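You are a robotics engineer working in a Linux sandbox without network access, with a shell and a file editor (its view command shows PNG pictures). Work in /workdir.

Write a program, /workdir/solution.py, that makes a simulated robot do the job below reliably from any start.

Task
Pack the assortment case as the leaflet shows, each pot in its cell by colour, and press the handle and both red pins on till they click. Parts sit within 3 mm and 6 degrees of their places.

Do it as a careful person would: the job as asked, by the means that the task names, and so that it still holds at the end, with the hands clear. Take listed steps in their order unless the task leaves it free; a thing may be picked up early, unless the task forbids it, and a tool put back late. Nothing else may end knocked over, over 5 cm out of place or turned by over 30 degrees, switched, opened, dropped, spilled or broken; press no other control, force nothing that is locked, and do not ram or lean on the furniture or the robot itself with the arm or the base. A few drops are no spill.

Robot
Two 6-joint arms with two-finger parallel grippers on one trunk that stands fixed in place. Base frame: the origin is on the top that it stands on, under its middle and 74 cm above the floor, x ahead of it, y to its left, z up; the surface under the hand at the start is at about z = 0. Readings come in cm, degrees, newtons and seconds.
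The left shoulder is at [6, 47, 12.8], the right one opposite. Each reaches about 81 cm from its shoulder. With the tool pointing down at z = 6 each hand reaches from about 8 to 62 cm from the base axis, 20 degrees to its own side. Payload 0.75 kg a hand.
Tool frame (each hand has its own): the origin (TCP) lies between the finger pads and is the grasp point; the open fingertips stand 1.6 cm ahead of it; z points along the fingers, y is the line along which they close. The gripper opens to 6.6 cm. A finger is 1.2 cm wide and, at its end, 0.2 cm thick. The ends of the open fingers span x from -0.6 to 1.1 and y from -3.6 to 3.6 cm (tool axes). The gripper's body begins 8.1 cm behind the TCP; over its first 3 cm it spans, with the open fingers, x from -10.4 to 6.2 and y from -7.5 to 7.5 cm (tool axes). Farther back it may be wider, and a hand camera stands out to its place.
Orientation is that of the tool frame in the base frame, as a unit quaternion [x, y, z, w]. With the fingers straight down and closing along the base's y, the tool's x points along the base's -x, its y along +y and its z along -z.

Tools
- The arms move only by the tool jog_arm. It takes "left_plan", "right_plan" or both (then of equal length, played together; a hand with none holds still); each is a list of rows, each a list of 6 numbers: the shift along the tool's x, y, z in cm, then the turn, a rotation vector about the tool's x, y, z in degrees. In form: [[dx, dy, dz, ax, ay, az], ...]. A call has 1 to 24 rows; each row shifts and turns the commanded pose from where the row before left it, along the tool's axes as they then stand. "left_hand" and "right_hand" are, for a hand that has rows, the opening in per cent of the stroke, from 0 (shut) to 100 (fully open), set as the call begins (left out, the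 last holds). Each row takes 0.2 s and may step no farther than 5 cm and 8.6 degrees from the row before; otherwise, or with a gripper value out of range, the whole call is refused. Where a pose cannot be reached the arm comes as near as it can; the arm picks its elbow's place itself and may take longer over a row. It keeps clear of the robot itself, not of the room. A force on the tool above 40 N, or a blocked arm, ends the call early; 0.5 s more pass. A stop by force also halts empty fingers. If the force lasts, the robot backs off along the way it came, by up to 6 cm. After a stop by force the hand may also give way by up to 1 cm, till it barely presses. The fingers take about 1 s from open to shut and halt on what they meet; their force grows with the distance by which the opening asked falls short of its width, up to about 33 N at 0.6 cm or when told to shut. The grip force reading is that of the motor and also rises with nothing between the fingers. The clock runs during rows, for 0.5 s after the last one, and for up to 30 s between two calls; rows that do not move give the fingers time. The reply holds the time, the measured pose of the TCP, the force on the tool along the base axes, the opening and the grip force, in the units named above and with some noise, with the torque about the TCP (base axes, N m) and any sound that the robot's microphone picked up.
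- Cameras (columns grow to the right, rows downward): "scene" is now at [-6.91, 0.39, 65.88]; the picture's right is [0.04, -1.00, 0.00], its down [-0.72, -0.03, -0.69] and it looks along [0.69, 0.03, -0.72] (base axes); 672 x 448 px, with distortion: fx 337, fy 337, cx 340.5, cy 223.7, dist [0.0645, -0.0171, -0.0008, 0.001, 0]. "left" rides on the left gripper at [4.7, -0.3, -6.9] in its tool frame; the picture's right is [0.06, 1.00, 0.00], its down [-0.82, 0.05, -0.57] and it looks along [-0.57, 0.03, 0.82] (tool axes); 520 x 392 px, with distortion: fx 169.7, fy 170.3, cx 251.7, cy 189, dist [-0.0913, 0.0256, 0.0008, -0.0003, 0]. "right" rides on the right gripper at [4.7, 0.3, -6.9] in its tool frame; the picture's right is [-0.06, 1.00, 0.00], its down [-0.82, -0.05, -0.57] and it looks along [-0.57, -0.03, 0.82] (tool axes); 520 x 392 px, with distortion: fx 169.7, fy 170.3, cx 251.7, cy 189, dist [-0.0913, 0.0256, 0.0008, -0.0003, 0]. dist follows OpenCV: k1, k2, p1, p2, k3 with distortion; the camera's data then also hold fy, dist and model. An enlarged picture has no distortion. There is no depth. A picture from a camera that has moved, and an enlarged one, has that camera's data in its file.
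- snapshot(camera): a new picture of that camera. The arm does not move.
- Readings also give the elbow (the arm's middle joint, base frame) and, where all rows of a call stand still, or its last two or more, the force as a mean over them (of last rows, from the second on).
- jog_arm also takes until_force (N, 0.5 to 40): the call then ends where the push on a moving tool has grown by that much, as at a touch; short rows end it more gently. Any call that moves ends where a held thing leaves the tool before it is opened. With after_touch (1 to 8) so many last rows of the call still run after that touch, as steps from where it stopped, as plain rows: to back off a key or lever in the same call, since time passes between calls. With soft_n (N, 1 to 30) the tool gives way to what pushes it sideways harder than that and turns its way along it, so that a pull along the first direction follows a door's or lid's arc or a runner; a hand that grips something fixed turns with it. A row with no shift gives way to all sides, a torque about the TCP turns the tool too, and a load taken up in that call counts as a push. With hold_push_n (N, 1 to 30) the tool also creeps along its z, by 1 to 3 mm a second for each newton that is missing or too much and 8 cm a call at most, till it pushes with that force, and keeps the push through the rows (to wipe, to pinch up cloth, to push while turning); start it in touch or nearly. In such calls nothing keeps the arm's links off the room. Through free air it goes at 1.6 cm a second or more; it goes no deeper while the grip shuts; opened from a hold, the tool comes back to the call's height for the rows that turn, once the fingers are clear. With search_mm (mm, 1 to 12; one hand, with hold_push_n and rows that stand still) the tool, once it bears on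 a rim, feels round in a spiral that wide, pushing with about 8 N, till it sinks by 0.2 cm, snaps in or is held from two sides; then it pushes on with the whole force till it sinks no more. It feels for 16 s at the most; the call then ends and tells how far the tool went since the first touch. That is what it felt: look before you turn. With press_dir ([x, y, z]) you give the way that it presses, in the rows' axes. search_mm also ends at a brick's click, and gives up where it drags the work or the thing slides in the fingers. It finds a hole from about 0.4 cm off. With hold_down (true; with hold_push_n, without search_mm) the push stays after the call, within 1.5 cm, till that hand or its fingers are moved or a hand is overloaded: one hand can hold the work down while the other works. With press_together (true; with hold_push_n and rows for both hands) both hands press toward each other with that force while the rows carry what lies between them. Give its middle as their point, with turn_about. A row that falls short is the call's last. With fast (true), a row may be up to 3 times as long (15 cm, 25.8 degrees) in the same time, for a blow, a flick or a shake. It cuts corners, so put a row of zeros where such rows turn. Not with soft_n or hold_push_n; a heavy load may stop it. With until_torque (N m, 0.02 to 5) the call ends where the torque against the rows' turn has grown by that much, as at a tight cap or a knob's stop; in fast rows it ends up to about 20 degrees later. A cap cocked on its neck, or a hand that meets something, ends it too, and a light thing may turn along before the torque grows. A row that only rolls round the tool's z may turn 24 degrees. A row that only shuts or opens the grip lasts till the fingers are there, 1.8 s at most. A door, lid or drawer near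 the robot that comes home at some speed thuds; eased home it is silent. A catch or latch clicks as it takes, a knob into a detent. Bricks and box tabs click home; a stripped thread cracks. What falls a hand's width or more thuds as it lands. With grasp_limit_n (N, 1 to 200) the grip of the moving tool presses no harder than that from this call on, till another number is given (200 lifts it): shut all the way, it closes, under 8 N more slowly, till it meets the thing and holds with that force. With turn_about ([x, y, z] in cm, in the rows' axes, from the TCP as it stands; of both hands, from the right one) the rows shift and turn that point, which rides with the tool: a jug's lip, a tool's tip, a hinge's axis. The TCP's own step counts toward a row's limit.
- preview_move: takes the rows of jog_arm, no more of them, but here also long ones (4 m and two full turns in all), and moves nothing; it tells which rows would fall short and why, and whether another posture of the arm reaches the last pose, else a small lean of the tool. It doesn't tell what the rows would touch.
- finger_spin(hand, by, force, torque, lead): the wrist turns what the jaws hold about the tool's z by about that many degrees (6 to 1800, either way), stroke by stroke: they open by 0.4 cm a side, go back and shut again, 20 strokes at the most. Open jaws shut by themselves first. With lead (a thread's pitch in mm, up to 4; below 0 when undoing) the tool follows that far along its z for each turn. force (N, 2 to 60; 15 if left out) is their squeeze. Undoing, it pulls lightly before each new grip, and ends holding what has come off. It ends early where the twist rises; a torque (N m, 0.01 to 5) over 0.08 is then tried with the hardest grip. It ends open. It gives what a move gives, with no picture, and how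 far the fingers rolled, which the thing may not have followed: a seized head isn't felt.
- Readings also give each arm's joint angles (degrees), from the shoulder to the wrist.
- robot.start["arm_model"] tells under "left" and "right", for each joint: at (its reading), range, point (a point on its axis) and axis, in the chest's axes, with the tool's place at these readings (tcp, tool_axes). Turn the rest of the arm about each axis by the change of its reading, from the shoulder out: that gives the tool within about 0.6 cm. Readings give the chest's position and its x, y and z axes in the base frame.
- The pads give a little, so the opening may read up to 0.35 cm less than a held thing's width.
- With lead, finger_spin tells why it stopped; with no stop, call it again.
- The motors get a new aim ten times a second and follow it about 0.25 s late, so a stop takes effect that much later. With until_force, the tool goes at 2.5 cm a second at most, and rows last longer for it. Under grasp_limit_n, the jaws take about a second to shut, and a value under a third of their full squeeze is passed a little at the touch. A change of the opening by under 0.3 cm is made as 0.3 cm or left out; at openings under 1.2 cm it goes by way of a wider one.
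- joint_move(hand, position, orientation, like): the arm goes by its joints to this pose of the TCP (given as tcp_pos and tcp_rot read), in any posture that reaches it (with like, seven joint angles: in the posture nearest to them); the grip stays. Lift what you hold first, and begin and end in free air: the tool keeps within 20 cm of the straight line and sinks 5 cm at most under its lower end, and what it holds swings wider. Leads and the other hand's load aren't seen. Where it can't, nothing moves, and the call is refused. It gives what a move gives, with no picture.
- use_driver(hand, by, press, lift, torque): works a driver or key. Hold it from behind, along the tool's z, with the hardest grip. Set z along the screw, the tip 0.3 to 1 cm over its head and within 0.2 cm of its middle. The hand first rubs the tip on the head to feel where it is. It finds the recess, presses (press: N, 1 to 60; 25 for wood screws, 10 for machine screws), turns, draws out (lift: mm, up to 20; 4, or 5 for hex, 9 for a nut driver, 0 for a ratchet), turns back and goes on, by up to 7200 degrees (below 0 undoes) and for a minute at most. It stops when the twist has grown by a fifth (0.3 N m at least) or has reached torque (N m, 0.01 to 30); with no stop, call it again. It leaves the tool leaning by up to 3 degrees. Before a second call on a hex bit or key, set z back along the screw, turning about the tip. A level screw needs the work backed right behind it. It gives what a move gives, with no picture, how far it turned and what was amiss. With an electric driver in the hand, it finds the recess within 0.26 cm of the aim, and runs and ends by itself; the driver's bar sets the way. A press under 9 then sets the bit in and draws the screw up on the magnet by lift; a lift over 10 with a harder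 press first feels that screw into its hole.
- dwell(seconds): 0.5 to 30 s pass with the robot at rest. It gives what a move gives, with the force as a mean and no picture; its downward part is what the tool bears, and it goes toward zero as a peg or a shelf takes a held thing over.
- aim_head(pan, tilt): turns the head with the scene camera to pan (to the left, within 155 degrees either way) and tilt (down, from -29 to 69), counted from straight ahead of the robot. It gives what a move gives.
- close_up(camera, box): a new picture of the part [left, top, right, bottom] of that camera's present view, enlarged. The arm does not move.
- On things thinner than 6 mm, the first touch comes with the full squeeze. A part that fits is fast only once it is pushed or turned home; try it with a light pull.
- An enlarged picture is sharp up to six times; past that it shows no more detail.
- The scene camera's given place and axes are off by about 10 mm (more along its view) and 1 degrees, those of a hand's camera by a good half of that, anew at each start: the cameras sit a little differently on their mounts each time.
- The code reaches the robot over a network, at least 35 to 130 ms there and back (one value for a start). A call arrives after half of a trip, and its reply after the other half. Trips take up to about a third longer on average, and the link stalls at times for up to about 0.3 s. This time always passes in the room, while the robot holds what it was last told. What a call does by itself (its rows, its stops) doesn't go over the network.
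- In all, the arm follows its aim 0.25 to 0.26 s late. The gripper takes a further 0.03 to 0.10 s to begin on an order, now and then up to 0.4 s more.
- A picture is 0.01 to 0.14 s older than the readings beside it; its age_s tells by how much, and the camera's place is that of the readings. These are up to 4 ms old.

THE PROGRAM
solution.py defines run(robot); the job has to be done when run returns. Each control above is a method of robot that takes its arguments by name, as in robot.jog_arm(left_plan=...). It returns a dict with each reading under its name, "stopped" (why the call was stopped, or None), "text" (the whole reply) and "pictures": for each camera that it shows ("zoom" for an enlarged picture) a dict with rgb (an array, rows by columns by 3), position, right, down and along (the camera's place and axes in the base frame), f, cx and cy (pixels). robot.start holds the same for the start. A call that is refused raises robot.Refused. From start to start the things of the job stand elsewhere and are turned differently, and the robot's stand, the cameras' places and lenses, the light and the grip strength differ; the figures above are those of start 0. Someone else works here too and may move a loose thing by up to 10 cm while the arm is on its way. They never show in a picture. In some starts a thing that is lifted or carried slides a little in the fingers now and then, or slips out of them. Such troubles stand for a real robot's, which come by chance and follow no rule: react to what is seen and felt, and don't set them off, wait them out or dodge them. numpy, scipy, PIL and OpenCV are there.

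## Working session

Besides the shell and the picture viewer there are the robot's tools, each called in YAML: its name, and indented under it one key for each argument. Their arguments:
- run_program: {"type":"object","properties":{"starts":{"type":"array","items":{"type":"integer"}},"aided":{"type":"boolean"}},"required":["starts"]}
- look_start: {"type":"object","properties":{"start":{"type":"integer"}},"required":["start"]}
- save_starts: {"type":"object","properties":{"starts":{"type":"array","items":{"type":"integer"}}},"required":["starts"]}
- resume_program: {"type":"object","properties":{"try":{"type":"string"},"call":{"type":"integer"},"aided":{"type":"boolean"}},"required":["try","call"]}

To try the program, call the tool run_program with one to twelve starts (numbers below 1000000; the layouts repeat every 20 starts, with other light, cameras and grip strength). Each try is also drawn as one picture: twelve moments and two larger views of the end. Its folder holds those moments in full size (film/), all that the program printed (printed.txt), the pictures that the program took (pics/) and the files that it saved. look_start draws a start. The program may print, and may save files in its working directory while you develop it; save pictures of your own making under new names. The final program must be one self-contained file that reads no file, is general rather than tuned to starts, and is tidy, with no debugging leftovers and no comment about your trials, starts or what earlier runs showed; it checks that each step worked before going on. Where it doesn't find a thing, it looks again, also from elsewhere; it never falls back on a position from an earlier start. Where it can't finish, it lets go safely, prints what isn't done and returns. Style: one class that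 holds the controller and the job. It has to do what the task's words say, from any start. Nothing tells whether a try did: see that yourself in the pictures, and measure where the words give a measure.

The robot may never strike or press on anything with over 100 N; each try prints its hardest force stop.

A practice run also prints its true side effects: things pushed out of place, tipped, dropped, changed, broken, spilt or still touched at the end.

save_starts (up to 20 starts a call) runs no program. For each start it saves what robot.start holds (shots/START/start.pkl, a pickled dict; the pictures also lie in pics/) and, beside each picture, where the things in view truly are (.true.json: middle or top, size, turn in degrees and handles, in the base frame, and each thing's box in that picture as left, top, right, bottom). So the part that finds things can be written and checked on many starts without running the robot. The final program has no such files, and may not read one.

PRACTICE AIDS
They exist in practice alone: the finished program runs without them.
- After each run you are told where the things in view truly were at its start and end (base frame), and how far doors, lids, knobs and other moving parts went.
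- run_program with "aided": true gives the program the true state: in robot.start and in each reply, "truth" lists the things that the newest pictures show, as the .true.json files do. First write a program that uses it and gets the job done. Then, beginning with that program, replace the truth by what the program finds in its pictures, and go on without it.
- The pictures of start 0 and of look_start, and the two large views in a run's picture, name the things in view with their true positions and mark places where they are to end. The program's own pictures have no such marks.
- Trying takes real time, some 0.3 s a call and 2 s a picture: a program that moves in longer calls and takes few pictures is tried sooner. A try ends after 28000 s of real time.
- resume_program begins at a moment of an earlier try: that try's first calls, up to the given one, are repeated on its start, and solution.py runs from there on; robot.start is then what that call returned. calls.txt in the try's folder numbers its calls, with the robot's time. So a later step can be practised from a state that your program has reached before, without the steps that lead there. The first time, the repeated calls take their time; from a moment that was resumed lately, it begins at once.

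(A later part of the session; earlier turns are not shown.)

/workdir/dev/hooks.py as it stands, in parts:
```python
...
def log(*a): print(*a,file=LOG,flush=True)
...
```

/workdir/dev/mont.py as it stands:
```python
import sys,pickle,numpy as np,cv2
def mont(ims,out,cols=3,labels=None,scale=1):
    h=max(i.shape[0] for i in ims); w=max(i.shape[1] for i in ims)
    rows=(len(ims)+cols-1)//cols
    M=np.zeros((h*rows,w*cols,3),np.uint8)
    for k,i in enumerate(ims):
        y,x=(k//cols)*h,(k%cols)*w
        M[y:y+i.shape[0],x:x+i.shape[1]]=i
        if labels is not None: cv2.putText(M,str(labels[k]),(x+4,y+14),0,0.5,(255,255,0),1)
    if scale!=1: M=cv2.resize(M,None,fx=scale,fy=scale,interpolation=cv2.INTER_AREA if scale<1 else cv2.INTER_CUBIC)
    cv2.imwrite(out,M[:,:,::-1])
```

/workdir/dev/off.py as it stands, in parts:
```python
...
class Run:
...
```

```bash
cd /workdir; cat src/40_look.py src/50_plan.py src/60_hands.py
```

```text
    # ------------------------------------------------------------------ looking

    @staticmethod
    def camera_pose(view):
        axes = Rotation.from_matrix(np.array([view["right"], view["down"], view["along"]]).T)
        return pose(view["position"], axes.as_matrix())

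    def picture(self, camera, point=None, width=20.0):
        """A new picture without distortion; given a point, an enlarged one of that width around it."""
        frame, (f, centre, size) = f"{camera} camera", self.lenses[camera]
        if point is None:
            view = self.robot.snapshot(camera=camera)["pictures"][camera]
        else:
            p = carry(inverse(self.where(frame)), point)
            half = size * np.clip(f * width / max(p[2], 1) / size[0], 1 / 6, 1) / 2
            middle = np.clip(p[:2] / max(p[2], 1) * f + centre, half, size - half)
            corners = np.r_[middle - half, middle + half].round().astype(int).tolist()
            view = self.robot.close_up(camera=camera, box=corners)["pictures"]["zoom"]
        rgb = np.ascontiguousarray(view["rgb"])
        if view.get("dist") is not None:
            lens = np.array([[view["f"], 0, view["cx"]], [0, view["fy"], view["cy"]], [0, 0, 1]])
            plain = np.array([[view["f"], 0, view["cx"]], [0, view["f"], view["cy"]], [0, 0, 1]])
            rgb = cv2.undistort(rgb, lens, np.array(view["dist"], float), None, plain)
        return {"rgb": rgb.astype(np.float32), "f": view["f"], "centre": np.array([view["cx"], view["cy"]]),
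                "frame": frame, "read": self.camera_pose(view)}

    def flatten(self, picture, T, xs, ys):
        """Samples a picture on a grid in the x-y plane of a pose."""
        grid = np.stack([*np.meshgrid(xs, ys, indexing="ij"), np.zeros((len(xs), len(ys)))], -1)
        pixels = self.project(picture, carry(T, grid)).astype(np.float32)
        return cv2.remap(picture["rgb"], pixels, None, cv2.INTER_LINEAR, borderMode=cv2.BORDER_REPLICATE)

    def landmarks(self):
        """The shapes whose places are known well enough to steer by."""
        sure = [name for name, kind in self.parts.items() if kind != "lid" and name in self.doubt
                and np.linalg.norm(self.doubt[name][:3]) < 0.2 and not any(self.rides_on(name, h) for h in HANDS)]
        return ["board", "case"] + sure

    @staticmethod
    def share(match, names):
        found = sum(match[name][1] for name in names)
        return found / max(sum(match[name][1] / match[name][0] for name in names if match[name][0]), 60)

    def look(self, hand, parts=(), scene=False):
        """Fits the hand and some parts to the hand's picture, and to the scene camera's if asked.

        Returns for each of these parts the share and count of its edge points that were seen.
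        """
        pictures = [self.picture(hand)]
        self.q[hand] = self.solve(hand, pictures[0]["read"] @ inverse(self.mount[hand]))
        self.draw_arm(hand)
        if scene:
            pictures.append(self.picture("scene", self.middle(parts[0]), 2 * self.shapes[parts[0]]["radius"] + 12))
        slopes, before = self.expect(hand)
        marks = [name for name in self.landmarks() if name not in parts]
        frames, start = dict(self.frames), self.where(hand)
        for slack, tries in ((1, 24), (9, 100)):
            free = {hand: np.linalg.cholesky(before * slack), "case": self.doubt["case"]}
            free.update({name: self.doubt[name] for name in parts})
            tries = 100 if np.linalg.norm(free[hand][:3]) > 1 else tries
            roots, match = self.fit(pictures, marks + list(parts), free, tries)
            if self.share(match, marks) > 0.45:
                self.error_doubt[hand] *= slack
                self.learn(hand, slopes, before * slack, roots[hand] @ roots[hand].T, gap(start, self.where(hand)))
                break
            self.frames = dict(frames)
        else:
            self.error_doubt[hand][24:, 24:] += np.diag(ARM_DOUBT[24:] ** 2)
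            free = {name: self.doubt[name] for name in parts}
            roots, match = self.fit(pictures, list(parts), free) if parts else ({}, {})
        for name in parts:
            self.doubt[name] = widen(roots[name], spread(0.03, 0.2))
        return match

    def middle(self, name):
        return carry(self.where(name), self.shapes[name]["middle"])

    def add_part(self, kind, T, doubt):
        name = next(name for name in (f"{kind} {k}" for k in itertools.count(1)) if name not in self.parts)
        self.parts[name], self.doubt[name] = kind, doubt
        self.place(name, T, None, KINDS[kind].solids)
        return name

    def drop_part(self, name):
        for table in (self.parts, self.doubt, self.frames, self.shapes):
            table.pop(name)

    # ------------------------------------------------------------------ finding the kit

    def find_kit(self):
        """Matches a drawing of the board to the scene picture, and sets the kit frame on it."""
        self.place("board", pose(), None, BOARD)
        self.place("case", pose(), None, CASE)
        self.place("lid", KINDS["lid"].homes[0], None, KINDS["lid"].solids)
        self.doubt["case"] = spread((0.06, 0.06, 0.01), (0.05, 0.05, 0.3))
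        arms = {name: self.shapes.pop(name) for name in list(self.shapes) if name.startswith(HANDS)}
        self.place("overhead", pose((6, 0, 1000), np.column_stack([Y, X, -Z])))
        rows, columns = np.mgrid[:64, :156]
        overhead = {"frame": "overhead", "f": 2000, "centre": np.array([78, 32])}
        drawing = self.render(overhead, np.column_stack([columns.ravel(), rows.ravel()]))[2].reshape(64, 156, 3)
        self.shapes.pop("lid")
        self.shapes.update(arms)
        picture, best = self.picture("scene"), (-1, None)
        self.place("scene camera", picture["read"], "base")
        for yaw in range(-24, 25, 2):
            T, xs, ys = pose(1.2 * Z, about(Z, yaw)), np.arange(0, 75, 0.5), np.arange(-75, 75, 0.5)
            flat = self.flatten(picture, self.where("base") @ T, xs, ys)
            scores = cv2.matchTemplate(*(np.float32(np.log(im + 12) @ HUE) for im in (flat, drawing)), cv2.TM_CCOEFF_NORMED)
            _, score, _, (j, i) = cv2.minMaxLoc(scores)
            best = max(best, (score, T @ pose((xs[i + 20], ys[j + 78], -1.2))), key=lambda pair: pair[0])
        self.place("base", inverse(best[1]))
        self.note(self.reply)
        _, match = self.fit([picture], ["board", "case"], {"scene camera": spread(1.5, 1.2)}, 100)
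        if best[0] < 0.4 or self.share(match, ["board", "case"]) < 0.3:
            raise Trouble("the kit is not in sight")

    def overview(self):
        """Enlarged scene pictures of the whole work area."""
        return [self.picture("scene", (4, y, 0), 62) for y in (27, -27)]

    def sharpen_scene_camera(self):
        pictures = [self.picture("scene", (6, y, 2), 40) for y in (24, 0, -24)]
        free = {"scene camera": spread(0.7, 0.6), "case": self.doubt["case"]}
        self.fit(pictures, ["board", "case"], free, 60)
        return pictures

    def find_camera_mount(self, hand):
        """Finds where the hand's camera truly sits, from the fingers' edges at two openings."""
        camera, doubt = f"{hand} camera", spread(0.6, 0.5)
        for opening in (FULL_OPENING, 2.5):
            self.grip(hand, opening)
            fingers = [f"{hand} finger {side}" for side in SIDES]
            picture = self.picture(hand, carry(self.where(hand), PAD), 16)
            doubt = widen(self.fit([picture], fingers, {camera: doubt}, 60)[0][camera], spread(0.02, 0.05))

    # ------------------------------------------------------------------ keeping clear, and choosing grasps

    @staticmethod
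    def hand_balls(opening):
        """Points on a hand, each with the room that it should keep: none at the fingertips."""
        balls = [(4.9, 0, -7.2, 1.8), (0, 0, -14, 5), (0, 0, -20, 5), (-7.5, 0, -12, 4.5)]
        for z in (1.5, 1.1, 0.7, 0.3, -0.2, -0.8, -1.5, -2.3, -3.2, -4.2, -5.2, -6.5):
            low, high, inner, outer = (np.interp(-z, -FINGER[:, 0], FINGER[:, k]) for k in range(1, 5))
            balls += [(x, side * (opening / 2 + y), z, 0.04 * (1.5 - z))
                      for x in np.linspace(low, high, 4) for y in (inner, outer) for side in SIDES]
        balls += [(x, y, z, 1.3) for x in np.linspace(-2.4, 5.4, 5) for y in np.linspace(-7, 7, 8) for z in (-8.8, -11)]
        balls += [(x, y, -8.8, 1.3) for x in (-4.3, -6.2, -8, -9.8) for y in (-2.4, 0, 2.4)]
        return np.array(balls)

    def distance(self, points, ignore=()):
        """How far points lie from the nearest solid, up to about 6 cm; negative inside one."""
        result = np.full(len(points), 6.0)
        for name, shape in self.shapes.items():
            if any(self.rides_on(name, other) for other in ignore):
                continue
            local = carry(inverse(self.where(name)), points).astype(np.float32)
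            near = np.flatnonzero((np.abs(local - shape["middle"]) < shape["half"] + 6).all(1))
            local, planes, rods = local[near].T, shape["planes"], shape["rods"][:, :, None]
            blocks = (planes[:, :, :3] @ local - planes[:, :, 3:]).max(1)
            radial = np.hypot(local[0] - rods[:, 0], local[1] - rods[:, 1]) - rods[:, 4]
            rounds = np.maximum(radial, np.maximum(rods[:, 2] - local[2], local[2] - rods[:, 3]))
            result[near] = np.minimum(result[near], np.vstack([blocks, rounds]).min(0))
        return result

    def clearance(self, hand, q, opening, ignore=(), load=None):
        """The room left around the hand, its forearm and its load, for each row of joint angles."""
        balls = self.hand_balls(opening)
        for name in self.shapes:
            if load and self.rides_on(name, load):
                edges = self.shapes[name]["edges"][::6, :3]
                points = carry(inverse(self.where(hand)) @ self.where(name), edges)
                balls = np.vstack([balls, np.column_stack([points, np.zeros(len(points))])])
        elbow, wrist, tool = self.true_chain(hand, q)
        points = balls[:, :3] @ np.swapaxes(tool[:, :3, :3], 1, 2) + tool[:, None, :3, 3]
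        forearm = np.linspace(elbow[:, :3, 3], wrist[:, :3, 3], 7, axis=1)
        points, room = np.concatenate([points, forearm], 1), np.r_[balls[:, 3], np.full(7, 5.0)]
        own = [hand, f"{hand} forearm", f"{hand} upper arm"]
        return (self.distance(points.reshape(-1, 3), own + list(ignore)).reshape(len(q), -1) - room).min(1)

    def strain(self, hand, T):
        """What it costs an arm to take each of some poses: more near its limits, and inf beyond."""
        q = self.joints_for(hand, T)
        margin = np.degrees(np.minimum(q - JOINT_LIMITS[0], JOINT_LIMITS[1] - q))
        cost = 0.5 * np.exp(-np.maximum(margin, 0) / 8).sum(-1) + 0.08 * q[..., 3] ** 2 + 0.02 * q[..., 5] ** 2
        return np.where(margin.min(-1) > 0, cost, np.inf)

    def site_costs(self, hand, T, holds, turns, rise, gape, ignore):
        """For each grasp, its best tool pose on a part at pose T, and the cost of that pose."""
        spins = hinge(2, np.arange(turns) * 2 * np.pi / turns, 0)
        poses = T @ spins @ np.array([hold.pose for hold in holds])[:, None]
        tilt = np.degrees(np.arccos(np.clip(-poses[..., 2, 2], -1, 1)))
        cost = self.strain(hand, poses) + self.strain(hand, raised(poses, rise)) + (tilt / 30) ** 2
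        cost[tilt > 65] = np.inf
        for k, hold in enumerate(holds):
            fit = np.flatnonzero(cost[k] < cost[k].min() + 2)
            if len(fit):
                room = self.clearance(hand, self.joints_for(hand, poses[k, fit]), hold.width + gape, ignore)
                extra = np.full(turns, np.inf)
                extra[fit] = np.where(room > 0, 3 * np.maximum(1 - room, 0) ** 2, np.inf)
                cost[k] += extra
        return poses[np.arange(len(holds)), cost.argmin(1)], cost.min(1)

    def travel(self, hand, T, opening=None):
        """Takes the tool to a pose by its joints, lifting the arm on the way as far as it takes."""
        if not self.in_step[hand]:
            self.get_in_step(hand)
        start, goal = self.q[hand], self.joints_for(hand, T)
        if opening is not None and abs(opening - self.opening[hand]) > 0.15:
            self.grip(hand, opening)
        share = self.eased(max(np.degrees(np.abs(goal - start) * (1.5, 1.5, 1.2, 1, 1, 1)).max() / 5, 4))
        level, best = start + np.outer(share, goal - start), (-np.inf, None)
        for lift in np.radians([0, 2, 4, 7, 11, 16, 24]):
            path = level
            if lift:
                up = np.outer(self.eased(np.degrees(lift) / 2), -lift * np.eye(6)[1])
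                path = np.vstack([start + up, level + up[-1], goal + up[-1] - up])
            room = self.clearance(hand, np.vstack([start, path]), self.opening[hand], load=self.held[hand])
            way = np.r_[0, np.cumsum(np.linalg.norm(np.diff(np.vstack([start, path]), axis=0), axis=1))]
            wanted = np.minimum(np.minimum(room[0] + 3 * way, room[-1] + 3 * (way[-1] - way)) - 0.15, 0.9)
            best = max(best, ((room - wanted).min(), path), key=lambda pair: pair[0])
            if best[0] >= 0:
                break
        if best[0] < -0.8:
            raise Trouble("there is no clear way for the arm")
        if not self.follow(hand, best[1]):
            raise Trouble("the arm met something on its way")

    def rest_pose(self, hand):
        side = np.sign(self.shoulder[hand][1])
        return self.where("base") @ pose((22, side * 50, 20), DOWN)

    def park(self, hand):
        """Folds an arm back, out of the other's way and out of the scene camera's view of the kit."""
        if apart(self.where(hand), self.rest_pose(hand))[0] > 3:
            self.travel(hand, self.rest_pose(hand))

    # ------------------------------------------------------------------ taking and placing parts

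    def attach(self, name, parent):
        T = self.where(name)
        self.place(name, T if parent is None else inverse(self.where(parent)) @ T, parent)

    def seen(self, match, name):
        share, count = match.get(name, (0, 0))
        return share > 0.4 and count >= 10

    def plan(self, name, goal):
        """The cheapest hand and grasp that serve both where a part is and at a goal."""
        kind, best = KINDS[self.parts[name]], (np.inf,)
        for hand in HANDS:
            ignore = [name] + [other for other in self.shapes if other.startswith(HANDS) and "stand" not in other]
            takes, take_cost = self.site_costs(hand, self.where(name), kind.grasps, kind.turns, 5, 1.4, ignore)
            if np.isfinite(take_cost).any():
                puts, put_cost = self.site_costs(hand, goal, kind.grasps, kind.turns, 5, 0.6, ignore)
                cost = take_cost + put_cost + [hold.cost for hold in kind.grasps]
                k = cost.argmin()
                best = min(best, (cost[k], hand, kind.grasps[k], takes[k], puts[k]), key=lambda plan: plan[0])
        return best

    def take(self, hand, name, hold, T):
        """Picks up a part with the tool at about pose T."""
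        self.park(HANDS[hand == "left"])
        aim = inverse(self.where(name)) @ T
        self.travel(hand, raised(T, 5), min(hold.width + 1.6, FULL_OPENING))
        if not self.seen(self.look(hand, [name]), name):
            raise Trouble(f"the {name} is not where it was")
        for height in (2.2, 0):
            T = self.where(name) @ aim
            self.glide(hand, raised(T, height))
            self.settle(hand, raised(T, height), 0.1)
            if not self.seen(self.look(hand, [name]), name):
                raise Trouble(f"the {name} is not where it was")
        self.settle(hand, self.where(name) @ aim, 0.1)
        self.grip(hand, 0)
        self.attach(name, hand)
        self.held[hand], self.doubt[name] = name, spread(0.15, 2)
        self.glide(hand, raised(self.where(hand), 4), free=False)
        self.look(hand, [name], scene=True)

    def put(self, hand, name, T, entry):
        """Lowers the held part to where it would be with the tool at pose T."""
        goal = inverse(self.where("case")) @ T[1]

        def aim(height):
            return raised(self.where("case") @ goal @ inverse(self.frames[name][1]), height)

        self.travel(hand, aim(entry + 2))
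        for height in (entry + 0.4, entry + 0.4):
            self.doubt[name] = widen(self.doubt[name], spread(0.1, 1))
            self.look(hand, [name], scene=True)
            self.glide(hand, aim(height), 0.6)
            self.settle(hand, aim(height))
        self.glide(hand, aim(-0.25), 0.3, free=False)
        self.doubt[name] = widen(self.doubt[name], spread(0.1, 1))
        self.look(hand, [name], scene=True)
        self.grip(hand, self.opening[hand] + 0.9)
        self.attach(name, "case")
        self.held[hand], self.doubt[name] = None, spread(0.15, 2)
        self.glide(hand, raised(self.where(hand), 4), free=False)
        self.look(hand, [name], scene=True)
```

```bash
cd /workdir; cat dev/hooks.py dev/e1.py dev/e2.py dev/off.py dev/m.py; ls runs/008_start3 runs/008_start3/*; head -c 2500 runs/008_start3/log.txt
```

```text
# ---- development only
import pickle, time, traceback, copy, sys, os
np.set_printoptions(suppress=True,precision=2,linewidth=200)
LOG=open('log.txt','w')
def log(*a): print(*a,file=LOG,flush=True)
class Spy:
    def __init__(s,r):
        s.r=r; s.start=r.start; s.Refused=r.Refused; s.truth=r.start.get('truth') or []; s.n=0; s.calls=[]; s.t=0
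    def __getattr__(s,k):
        def f(**a):
            s.n+=1
            try: x=getattr(s.r,k)(**a)
            except s.r.Refused as e: log(s.n,'REFUSED',k,e); raise
            if x.get('truth'): s.truth=x['truth']
            s.t=x.get('t',s.t)
            s.calls.append((s.n,k,a,{q:(v if q!='pictures' else {c:{m:w for m,w in p.items() if m!='rgb'} for c,p in v.items()}) for q,v in x.items()}))
            extra=[l for l in x.get('text','').split('\n') if l and not l.startswith(('left','right','t:','chest','head pan'))]
            if k not in('snapshot','close_up') and (x.get('stopped') or extra): log('  ',s.n,k,'stopped',x.get('stopped'),extra)
            return x
        return f
TRUE={'long divider':'long divider','short divider':'short divider','handle':'black case handle','lid':'clear case lid','pin':'red locking pin',**{c+' pot':c+'-lidded pot' for c in CAPS}}
class Dev(Packer):
    def __init__(s,robot):
        s.states=[]; s.O=None; s.pics=[]
        super().__init__(Spy(robot))
        t=[x for x in s.robot.truth if x['name']=='long divider']
        if t: s.O=np.array(t[0]['centre'])-[15.8,25.5,2.3]
    def state(s): return copy.deepcopy({k:v for k,v in s.__dict__.items() if k not in('robot','states','shapes','reply','pics')})
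    def err(s,name):
        if s.O is None: return ''
        c=s.middle(name); t=[x for x in s.robot.truth if x['name']==TRUE.get(s.parts.get(name),'assortment case')]
        if not t: return 'no truth'
        x=min(t,key=lambda x:np.linalg.norm(np.array(x['centre'])-s.O-c)); T=s.where(name)
        return f"est-true {c-(np.array(x['centre'])-s.O)} true {np.array(x['centre'])-s.O} yaw {x['yaw']}/{np.degrees(np.arctan2(T[1,1],T[0,1])):.1f} tilt {x['tilt']}/{np.degrees(np.arccos(min(T[2,2],1))):.1f}"
    def picture(s,*a,**k):
        p=super().picture(*a,**k); p['n']=s.robot.n; s.pics=s.pics[-3:]+[p]; return p
    def draw(s,pic,names,tag):
        im=pic['rgb'].astype(np.uint8); pr=s.probes(pic,[n for n in names if n in s.shapes])
        if len(pr['solid']):
            o,w=s.edge_hits(pic,pr,np.full(len(pr['solid']),4.)); ok=((np.abs(o)<1.5)&(w>0.25)).any(1)
            for p,g in zip(pr['pixels'].round().astype(int),ok): im[p[1],p[0]]=(0,255,0) if g else (255,0,255)
        cv2.putText(im,f"{pic['n']} {tag}",(4,14),0,.5,(255,255,0),1); os.makedirs('o',exist_ok=True); cv2.imwrite(f"o/{pic['n']:04d}.jpg",im[:,:,::-1],[1,92])
    def look(s,hand,parts=(),scene=False,**k):
        s.states.append((s.robot.n,(hand,parts,scene),s.state())); T=s.where(hand); t=time.process_time()
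        m=super().look(hand,parts,scene,**k); marks=[n for n in m if n not in parts]
        log(s.robot.n,'look',hand,'at',s.where(hand)[:3,3],'corr %.2f %.2f'%apart(T,s.where(hand)),'marks %.2f'%s.share(m,marks),sum(m[n][1] for n in marks),'cpu %.1f'%(time.process_time()-t))
        for n in parts: log('     ',n,'%.2f %d'%m.get(n,(0,0)),s.err(n))
        for p in s.pics[-1-bool(scene):]: s.draw(p,list(m),' '.join(parts))
        return m
    def settle(s,hand,T,tolerance=0.05):
        n=s.robot.n; e=apart(s.where(hand),T); super().settle(hand,T,tolerance); log(s.robot.n,'settle',s.robot.n-n,'from %.2f %.2f'%e,'to %.2f %.2f'%apart(s.where(hand),T))
    def glide(s,hand,T,*a,**k):
        r=super().glide(hand,T,*a,**k); log(s.robot.n,'glide',hand,'err',s.where(hand)[:3,3]-T[:3,3],'%.2f'%apart(s.where(hand),T)[1],'F',s.reply[hand+'_force'],'w',s.opening[hand]); return r
    def travel(s,hand,T,*a,**k):
        r=super().travel(hand,T,*a,**k); log(s.robot.n,'travel',hand,T[:3,3],'err',s.where(hand)[:3,3]-T[:3,3],'q',np.degrees(s.q[hand]).round()); return r
    def grip(s,hand,o):
        super().grip(hand,o); log(s.robot.n,'grip',hand,round(o,2),'->',s.opening[hand],s.reply[hand+'_gripper_force'])
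    def save(s):
        s.states.append((s.robot.n,None,s.state()))
        pickle.dump(dict(states=s.states,calls=s.robot.calls,start={k:v for k,v in s.robot.start.items()}),open('dev.pkl','wb'))
def run(robot):
    p=Dev(robot); t=time.time()
    try: trial(p)
    except Exception: log(traceback.format_exc()); print(traceback.format_exc()[-600:])
    log('END calls',p.robot.n,'sim t',p.robot.t,'real',round(time.time()-t),'cpu',round(time.process_time())); p.save()
def trial(p):
    for h in HANDS: p.park(h)
    p.note(p.robot.aim_head(pan=0,tilt=55))
    p.find_kit(); log('kit',inverse(p.where('base'))[:3,3],p.O)
    pics=p.sharpen_scene_camera()
    for kind in('long divider','short divider','pin'):
        for T in KINDS[kind].homes:
            n=p.add_part(kind,T,spread(.1,1)); r,m=p.fit(pics,[n],{n:p.doubt[n]}); log(n,m,p.err(n))
            p.doubt[n]=spread(.08,1)
    for T in POCKETS:
        for x in p.robot.start['truth']+p.robot.truth:
            if 'pot' in x['name'] and np.linalg.norm(np.array(x['centre'])-p.O-carry(T,2.5*Z))<.5:
                p.add_part(x['name'].split('-')[0]+' pot',T,spread(.1,1)); break
    p.add_part('lid',KINDS['lid'].homes[0],spread(.3,1))
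    for q in pics: p.draw(q,['board','case']+list(p.parts),'')
    p.overview(); p.picture('scene',(27,0,14),50)
    for h,s in zip(HANDS,(1,-1)):
        p.travel(h,pose((0,s*14,20),about(Z,-s*45)@DOWN)); p.find_camera_mount(h); log('mount',gap(p.mount[h],p.frames[h+' camera'][1])*[1,1,1,57,57,57])
        p.grip(h,6.6); p.look(h)
        for pos,yaw,tilt in(((4,s*24,14),40,0),((2,s*8,14),-100,20),((0,s*18,16),0,-25)):
            p.travel(h,pose(pos,about(Z,s*yaw)@about(Y,tilt)@DOWN)); p.look(h)
        p.park(h)
    jobs=[('long divider 1',pose((0,0,FLOOR)),2.75)]+[(f'short divider {k+1}',pose((0,y,FLOOR),ACROSS),2.75) for k,y in enumerate((-CELL,0,CELL))]
    jobs+=[('green pot 1',pose((2.46,-2.45,FLOOR)),2.75),('red pot 1',pose((2.46,-7.35,FLOOR)),2.75),('yellow pot 1',pose((-2.46,-2.45,FLOOR)),2.75)]
    for name,goal,entry in jobs:
        t=time.process_time(); cost,hand,hold,take,put=p.plan(name,goal)
        log('=====',name,'cost %.2f'%cost,hand,hold.pose[:3,3],hold.pose[:3,2],'cpu %.1f'%(time.process_time()-t))
        p.take(hand,name,hold,take); p.put(hand,name,(put,put@inverse(hold.pose)),entry)
def trial(p):
    for h in HANDS: p.park(h)
    p.note(p.robot.aim_head(pan=0,tilt=55))
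    p.find_kit(); log('kit',inverse(p.where('base'))[:3,3],p.O)
    pics=p.sharpen_scene_camera()
    p.overview(); p.picture('scene',(27,2,14),62)
    T={}
    for x in p.robot.start['truth']+[x for c in p.robot.calls for x in c[3].get('truth') or []]: T[tuple(x['centre'])]=x
    for x in T.values():
        c=np.array(x['centre'])-p.O
        if 'handle' in x['name'] or 'case lid' in x['name'] or ('pot' in x['name'] and min(np.linalg.norm(c-carry(P,2.5*Z)) for P in POCKETS)>.5):
            p.picture('scene',c,30 if 'case lid' in x['name'] else 18); log(p.robot.n,x)
import sys,glob,pickle,copy,json,time; sys.path.insert(0,'/workdir/dev')
from packer import *
import packer
from mont import mont
np.set_printoptions(suppress=True,precision=2,linewidth=220)
class Run:
    def __init__(s,run):
        s.dir=glob.glob('/workdir/runs/%s*'%run)[0]; s.D=pickle.load(open(s.dir+'/dev.pkl','rb')); s.calls={c[0]:c for c in s.D['calls']}
        fs=sorted((f for f in glob.glob(s.dir+'/pics/*.png') if '/000_' not in f),key=lambda f:int(f.split('/')[-1].split('_')[0]))
        ns=[c[0] for c in s.D['calls'] if c[3].get('pictures')]; s.files=dict(zip(ns,fs[-len(ns):]))
    def reply(s,n):
        r=dict(s.calls[n][3])
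        if r.get('pictures'):
            r['pictures']={c:dict(p,rgb=cv2.imread(s.files[n])[:,:,::-1].copy()) for c,p in r['pictures'].items()}
        return r
    def at(s,n,cls=Packer):
        """the packer as it was at the last saved state with call number <= n; its robot replays from there"""
        m,info,st=[x for x in s.D['states'] if x[0]<=n][-1]; run=s
        class R:
            start=s.D['start']; k=m; Refused=KeyError
            def __getattr__(r,name):
                def f(**a):
                    r.k+=1; assert run.calls[r.k][1]==name,(r.k,run.calls[r.k][1],name); return run.reply(r.k)
                return f
        p=cls(R()); p.__dict__.update(copy.deepcopy(st)); p.info=info
        for name in p.frames:
            so={'board':BOARD,'case':CASE,**getattr(packer,'SURROUNDINGS',{})}.get(name) or (KINDS[p.parts[name]].solids if name in p.parts else None)
            if so: p.shapes[name]=p.prepare(so)
        return p
    def pic(s,p,n):
        p.robot.k=n-1; k,a=s.calls[n][1:3]
        return Packer.picture(p,a['camera']) if k=='snapshot' else Packer.picture(p,a['camera'],(0,0,0))
def overlay(v,pic,names,k=1,crop=None):
    im=cv2.resize(pic['rgb'].astype(np.uint8),None,fx=k,fy=k,interpolation=cv2.INTER_CUBIC)
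    pr=v.probes(pic,names)
    if len(pr['solid']):
        o,w=v.edge_hits(pic,pr,np.full(len(pr['solid']),4.))
        ok=((np.abs(o)<1.5)&(w>0.25)).any(1)
        for p,g in zip(pr['pixels'],ok):
            q=((p+.5)*k-.5).round().astype(int); im[q[1]:q[1]+1+(k>1),q[0]:q[0]+1+(k>1)]=(0,255,0) if g else (255,0,255)
    if crop is not None:
        c=(v.project(pic,crop[0])*k).astype(int); w,h=crop[1:]; c=np.clip(c,(w//2,h//2),(im.shape[1]-w//2,im.shape[0]-h//2)); im=im[c[1]-h//2:c[1]+h//2,c[0]-w//2:c[0]+w//2]
    return im
import sys,glob,cv2; sys.path.insert(0,'/workdir/dev')
from mont import mont
# m.py run cols scale n n n ...  (o/ overlays; prefix p for raw pictures)
d=glob.glob('/workdir/runs/%s*'%sys.argv[1])[0]; ims=[]
for n in sys.argv[4:]:
    f=[__import__('off').Run(sys.argv[1]).files[int(n[1:])]] if n[0]=='p' else glob.glob(d+'/o/%04d.jpg'%int(n))
    if f: ims.append(cv2.imread(f[0])[:,:,::-1])
    else: print('no',n)
mont(ims,'/tmp/a.png',int(sys.argv[2]),scale=float(sys.argv[3]))
runs/008_start3/calls.txt
runs/008_start3/dev.pkl
runs/008_start3/film.png
runs/008_start3/log.txt
runs/008_start3/printed.txt
runs/008_start3/solution.py

runs/008_start3:
calls.txt
dev.pkl
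film
film.png
log.txt
pics
printed.txt
solution.py

runs/008_start3/film:
00_0s.png
01_0s.png
02_6s.png
03_6s.png
04_6s.png
05_15s.png
06_15s.png
07_17s.png
08_17s.png
09_17s.png
10_20s.png
11_20s.png

runs/008_start3/pics:
000_left.json
000_left.png
000_right.json
000_right.png
000_scene.json
000_scene.png
010_scene.json
010_scene.png
011_zoom.json
011_zoom.png
012_zoom.json
012_zoom.png
013_zoom.json
013_zoom.png
014_zoom.json
014_zoom.png
015_zoom.json
015_zoom.png
016_zoom.json
016_zoom.png
017_zoom.json
017_zoom.png
018_zoom.json
018_zoom.png
019_zoom.json
019_zoom.png
020_zoom.json
020_zoom.png
021_zoom.json
021_zoom.png
3 travel left [22. 50. 20.] err [-0.01 -0.05  0.17] q [ 11. -27. 117.  -0.  90.  11.]
6 travel right [ 22. -50.  20.] err [ 0.05 -0.04  0.2 ] q [-11. -27. 117.  -0.  90. -11.]
kit [31.   1.5  0. ] [31.2  3.   0. ]
15 {'name': 'red-lidded pot', 'centre': [29.1, -32.8, 3.4], 'size': [3.3, 3.3, 5.0], 'yaw': 160.0, 'tilt': 0, 'foot_top_z': [0.9, 5.9]}
16 {'name': 'red-lidded pot', 'centre': [44.9, -32.4, 3.4], 'size': [3.3, 3.3, 5.0], 'yaw': 98.0, 'tilt': 0, 'foot_top_z': [0.9, 5.9]}
17 {'name': 'blue-lidded pot', 'centre': [38.4, -32.9, 3.4], 'size': [3.3, 3.3, 5.0], 'yaw': 92.0, 'tilt': 0, 'foot_top_z': [0.9, 5.9]}
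18 {'name': 'clear case lid', 'centre': [44.0, 3.0, 3.2], 'size': [25.0, 11.1, 4.5], 'yaw': -90.0, 'tilt': 0, 'foot_top_z': [0.9, 5.4]}
19 {'name': 'black case handle', 'centre': [22.3, 21.7, 1.4], 'size': [9.0, 1.6, 3.6], 'yaw': 127.0, 'tilt': 82, 'foot_top_z': [-0.1, 2.9]}
END calls 19 sim t 16.9 real 25 cpu 1
```

View /workdir/start0/pics/000_scene.png

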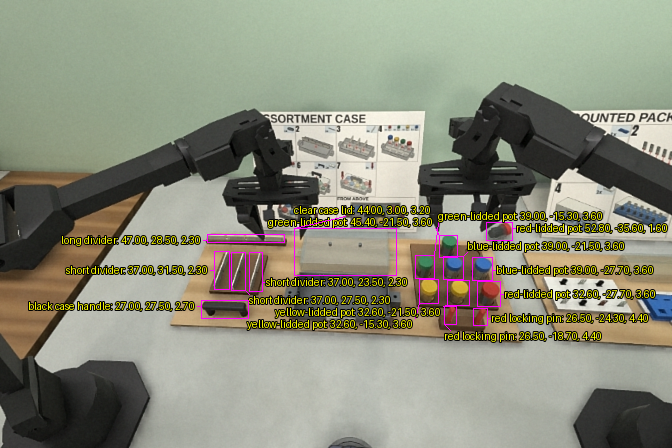

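```bash
cd /workdir; for s in 1 2 3 5 7 8 9 14; do echo "== $s"; grep -v -e travel -e END runs/008_start$s/log.txt | cut -c1-170; done; python3 - <<'E'
import sys; sys.path.insert(0,'/workdir/dev')
from off import *
ims=[]
for s in (1,2,3,5,7,8):
    r=Run('008_start%d'%s) if s!=1 else Run('008_start1/')
    ims.append(cv2.imread(r.files[8])[:,:,::-1])
mont(ims,'/tmp/a.png',2,scale=1)
E
```

```text
== 1
kit [29.5  3.5  0. ] [31.2  3.   0. ]
15 {'name': 'red-lidded pot', 'centre': [54.0, -31.7, 1.6], 'size': [3.3, 3.3, 5.0], 'yaw': 79.0, 'tilt': 88, 'foot_top_z': [-0.8, 4.0]}
16 {'name': 'clear case lid', 'centre': [44.0, 3.0, 3.2], 'size': [25.0, 11.1, 4.5], 'yaw': -90.0, 'tilt': 0, 'foot_top_z': [0.9, 5.4]}
17 {'name': 'black case handle', 'centre': [26.6, 35.5, 1.7], 'size': [9.0, 1.6, 3.6], 'yaw': 142.0, 'tilt': 90, 'foot_top_z': [0.9, 2.5]}
== 2
kit [25.5  3.5  0. ] [26.2  3.   0. ]
15 {'name': 'red-lidded pot', 'centre': [27.5, -37.2, 2.0], 'size': [3.3, 3.3, 5.0], 'yaw': -156.0, 'tilt': 78, 'foot_top_z': [-0.8, 4.7]}
16 {'name': 'red-lidded pot', 'centre': [41.0, -36.7, 1.6], 'size': [3.3, 3.3, 5.0], 'yaw': -3.0, 'tilt': 88, 'foot_top_z': [-0.4, 3.6]}
17 {'name': 'clear case lid', 'centre': [39.0, 3.0, 3.2], 'size': [25.0, 11.1, 4.5], 'yaw': -90.0, 'tilt': 0, 'foot_top_z': [0.9, 5.4]}
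18 {'name': 'black case handle', 'centre': [16.9, 32.0, 1.8], 'size': [9.0, 1.6, 3.6], 'yaw': -93.0, 'tilt': 180, 'foot_top_z': [0.0, 3.6]}
== 3
kit [31.   1.5  0. ] [31.2  3.   0. ]
15 {'name': 'red-lidded pot', 'centre': [29.1, -32.8, 3.4], 'size': [3.3, 3.3, 5.0], 'yaw': 160.0, 'tilt': 0, 'foot_top_z': [0.9, 5.9]}
16 {'name': 'red-lidded pot', 'centre': [44.9, -32.4, 3.4], 'size': [3.3, 3.3, 5.0], 'yaw': 98.0, 'tilt': 0, 'foot_top_z': [0.9, 5.9]}
17 {'name': 'blue-lidded pot', 'centre': [38.4, -32.9, 3.4], 'size': [3.3, 3.3, 5.0], 'yaw': 92.0, 'tilt': 0, 'foot_top_z': [0.9, 5.9]}
18 {'name': 'clear case lid', 'centre': [44.0, 3.0, 3.2], 'size': [25.0, 11.1, 4.5], 'yaw': -90.0, 'tilt': 0, 'foot_top_z': [0.9, 5.4]}
19 {'name': 'black case handle', 'centre': [22.3, 21.7, 1.4], 'size': [9.0, 1.6, 3.6], 'yaw': 127.0, 'tilt': 82, 'foot_top_z': [-0.1, 2.9]}
== 5
kit [31.5  4.   0. ] [31.2  3.   0. ]
15 {'name': 'green-lidded pot', 'centre': [49.3, -24.4, 3.4], 'size': [3.3, 3.3, 5.0], 'yaw': -22.0, 'tilt': 0, 'foot_top_z': [0.9, 5.9]}
16 {'name': 'red-lidded pot', 'centre': [45.8, -31.8, 3.4], 'size': [3.3, 3.3, 5.0], 'yaw': -90.0, 'tilt': 0, 'foot_top_z': [0.9, 5.9]}
17 {'name': 'clear case lid', 'centre': [44.0, 3.0, 3.2], 'size': [25.0, 11.1, 4.5], 'yaw': -90.0, 'tilt': 0, 'foot_top_z': [0.9, 5.4]}
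18 {'name': 'black case handle', 'centre': [23.5, 22.7, 1.5], 'size': [9.0, 1.6, 3.6], 'yaw': -90.0, 'tilt': 118, 'foot_top_z': [0.0, 3.1]}
== 7
kit [30.5 -6.5  0. ] [31.2 -7.   0. ]
14 {'name': 'red-lidded pot', 'centre': [43.1, -47.4, 2.0], 'size': [3.3, 3.3, 5.0], 'yaw': 3.0, 'tilt': 78, 'foot_top_z': [-0.4, 4.4]}
15 {'name': 'clear case lid', 'centre': [44.0, -7.0, 3.2], 'size': [25.0, 11.1, 4.5], 'yaw': -90.0, 'tilt': 0, 'foot_top_z': [0.9, 5.4]}
16 {'name': 'black case handle', 'centre': [23.5, 18.1, 1.7], 'size': [9.0, 1.6, 3.6], 'yaw': 110.0, 'tilt': 90, 'foot_top_z': [0.9, 2.5]}
== 8
kit [29.22  8.52  0.  ] [31.2  8.   0. ]
15 {'name': 'red-lidded pot', 'centre': [41.0, -31.5, 1.6], 'size': [3.3, 3.3, 5.0], 'yaw': -178.0, 'tilt': 88, 'foot_top_z': [-0.4, 3.6]}
16 {'name': 'clear case lid', 'centre': [45.4, 7.0, 3.2], 'size': [25.0, 11.1, 4.5], 'yaw': 88.0, 'tilt': 0, 'foot_top_z': [0.9, 5.4]}
17 {'name': 'black case handle', 'centre': [27.2, 35.1, 1.7], 'size': [9.0, 1.6, 3.6], 'yaw': 71.0, 'tilt': 90, 'foot_top_z': [0.9, 2.5]}
== 9
kit [27.35  9.55  0.  ] [26.2  8.   0. ]
15 {'name': 'red-lidded pot', 'centre': [30.0, -32.3, 2.0], 'size': [3.3, 3.3, 5.0], 'yaw': 134.0, 'tilt': 78, 'foot_top_z': [-0.4, 4.4]}
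16 {'name': 'red-lidded pot', 'centre': [43.1, -27.5, 3.4], 'size': [3.3, 3.3, 5.0], 'yaw': -88.0, 'tilt': 0, 'foot_top_z': [0.9, 5.9]}
17 {'name': 'blue-lidded pot', 'centre': [37.3, -31.5, 1.6], 'size': [3.3, 3.3, 5.0], 'yaw': 175.0, 'tilt': 88, 'foot_top_z': [-0.4, 3.6]}
18 {'name': 'clear case lid', 'centre': [39.0, 8.0, 3.2], 'size': [25.0, 11.1, 4.5], 'yaw': -90.0, 'tilt': 0, 'foot_top_z': [0.9, 5.4]}
19 {'name': 'black case handle', 'centre': [21.3, 36.3, 1.7], 'size': [9.0, 1.6, 3.6], 'yaw': 164.0, 'tilt': 90, 'foot_top_z': [0.9, 2.5]}
== 14
kit [25.5  4.   0. ] [26.2  3.   0. ]
15 {'name': 'green-lidded pot', 'centre': [49.6, -20.6, 1.6], 'size': [3.3, 3.3, 5.0], 'yaw': 88.0, 'tilt': 88, 'foot_top_z': [-0.4, 3.6]}
16 {'name': 'red-lidded pot', 'centre': [35.8, -35.6, 1.6], 'size': [3.3, 3.3, 5.0], 'yaw': 1.0, 'tilt': 88, 'foot_top_z': [-0.8, 3.9]}
17 {'name': 'clear case lid', 'centre': [39.0, 3.0, 3.2], 'size': [25.0, 11.1, 4.5], 'yaw': -90.0, 'tilt': 0, 'foot_top_z': [0.9, 5.4]}
18 {'name': 'black case handle', 'centre': [23.7, 34.1, 1.7], 'size': [9.0, 1.6, 3.6], 'yaw': 17.0, 'tilt': 90, 'foot_top_z': [0.9, 2.5]}Traceback (most recent call last):
  File "<stdin>", line 5, in <module>
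  File "/workdir/dev/off.py", line 8, in __init__
    s.dir=glob.glob('/workdir/runs/%s*'%run)[0]; s.D=pickle.load(open(s.dir+'/dev.pkl','rb')); s.calls={c[0]:c for c in s.D['calls']}
                                                                 ~~~~^^^^^^^^^^^^^^^^^^^^^^^
NotADirectoryError: [Errno 20] Not a directory: '/workdir/runs/008_start1/dev.pkl/dev.pkl'
```

```bash
cd /workdir; sed -i "s|s.dir=glob.glob('/workdir/runs/%s\*'%run)\[0\]|s.dir=sorted(glob.glob('/workdir/runs/%s*'%run))[0]|" dev/off.py; sed -i "s|d=glob.glob('/workdir/runs/%s\*'%sys.argv\[1\])\[0\]|d=sorted(glob.glob('/workdir/runs/%s*'%sys.argv[1]))[0]|" dev/m.py; python3 - <<'E'
import sys; sys.path.insert(0,'/workdir/dev')
from off import *
ims=[]
for s in (2,7,8,14):
    r=Run('008_start%d'%s)
    ks=sorted(r.files)
    ims.append(cv2.imread(r.files[ks[0]])[:,:,::-1]); ims.append(cv2.imread(r.files[ks[6]])[:,:,::-1])
mont(ims,'/tmp/a.png',2,scale=1)
E
```

```text
(no output)
```

View /tmp/a.png

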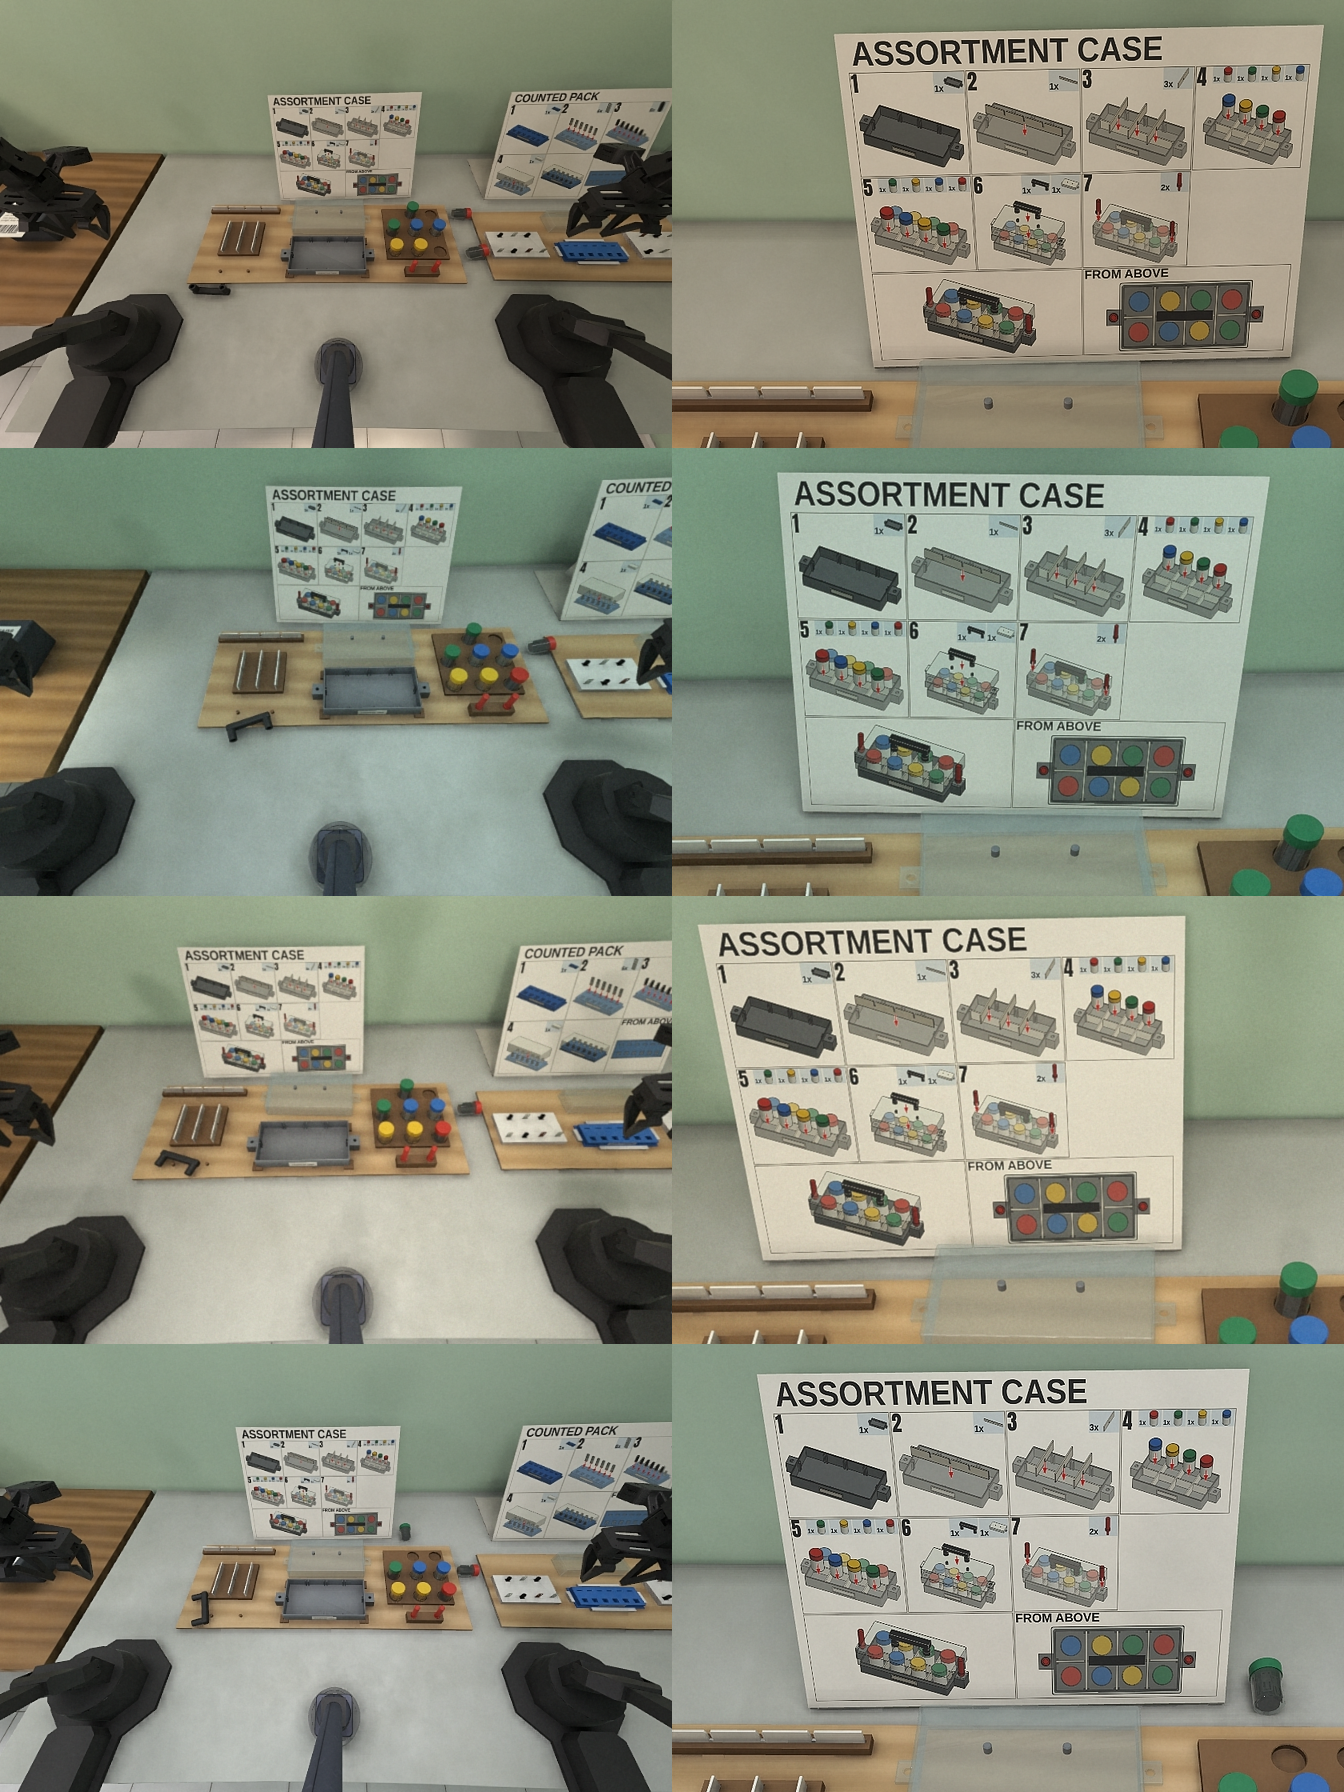

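```bash
cd /workdir; python3 - <<'E'
import sys; sys.path.insert(0,'/workdir/dev')
from off import *
ims=[]
for s in (1,2,3,5,7,8,9,14):
    r=Run('008_start%d'%s)
    ks=sorted(r.files)
    L={int(l.split()[0]):l for l in open(r.dir+'/log.txt') if "'name'" in l}
    for k in ks[7:]:
        if 'case lid' in L[k]: continue
        im=cv2.imread(r.files[k])[:,:,::-1].copy(); cv2.putText(im,str(s),(5,40),0,1.5,(255,255,0),3); ims.append(im)
mont(ims,'/tmp/a.png',4,scale=.5)
E
```

```text
(no output)
```

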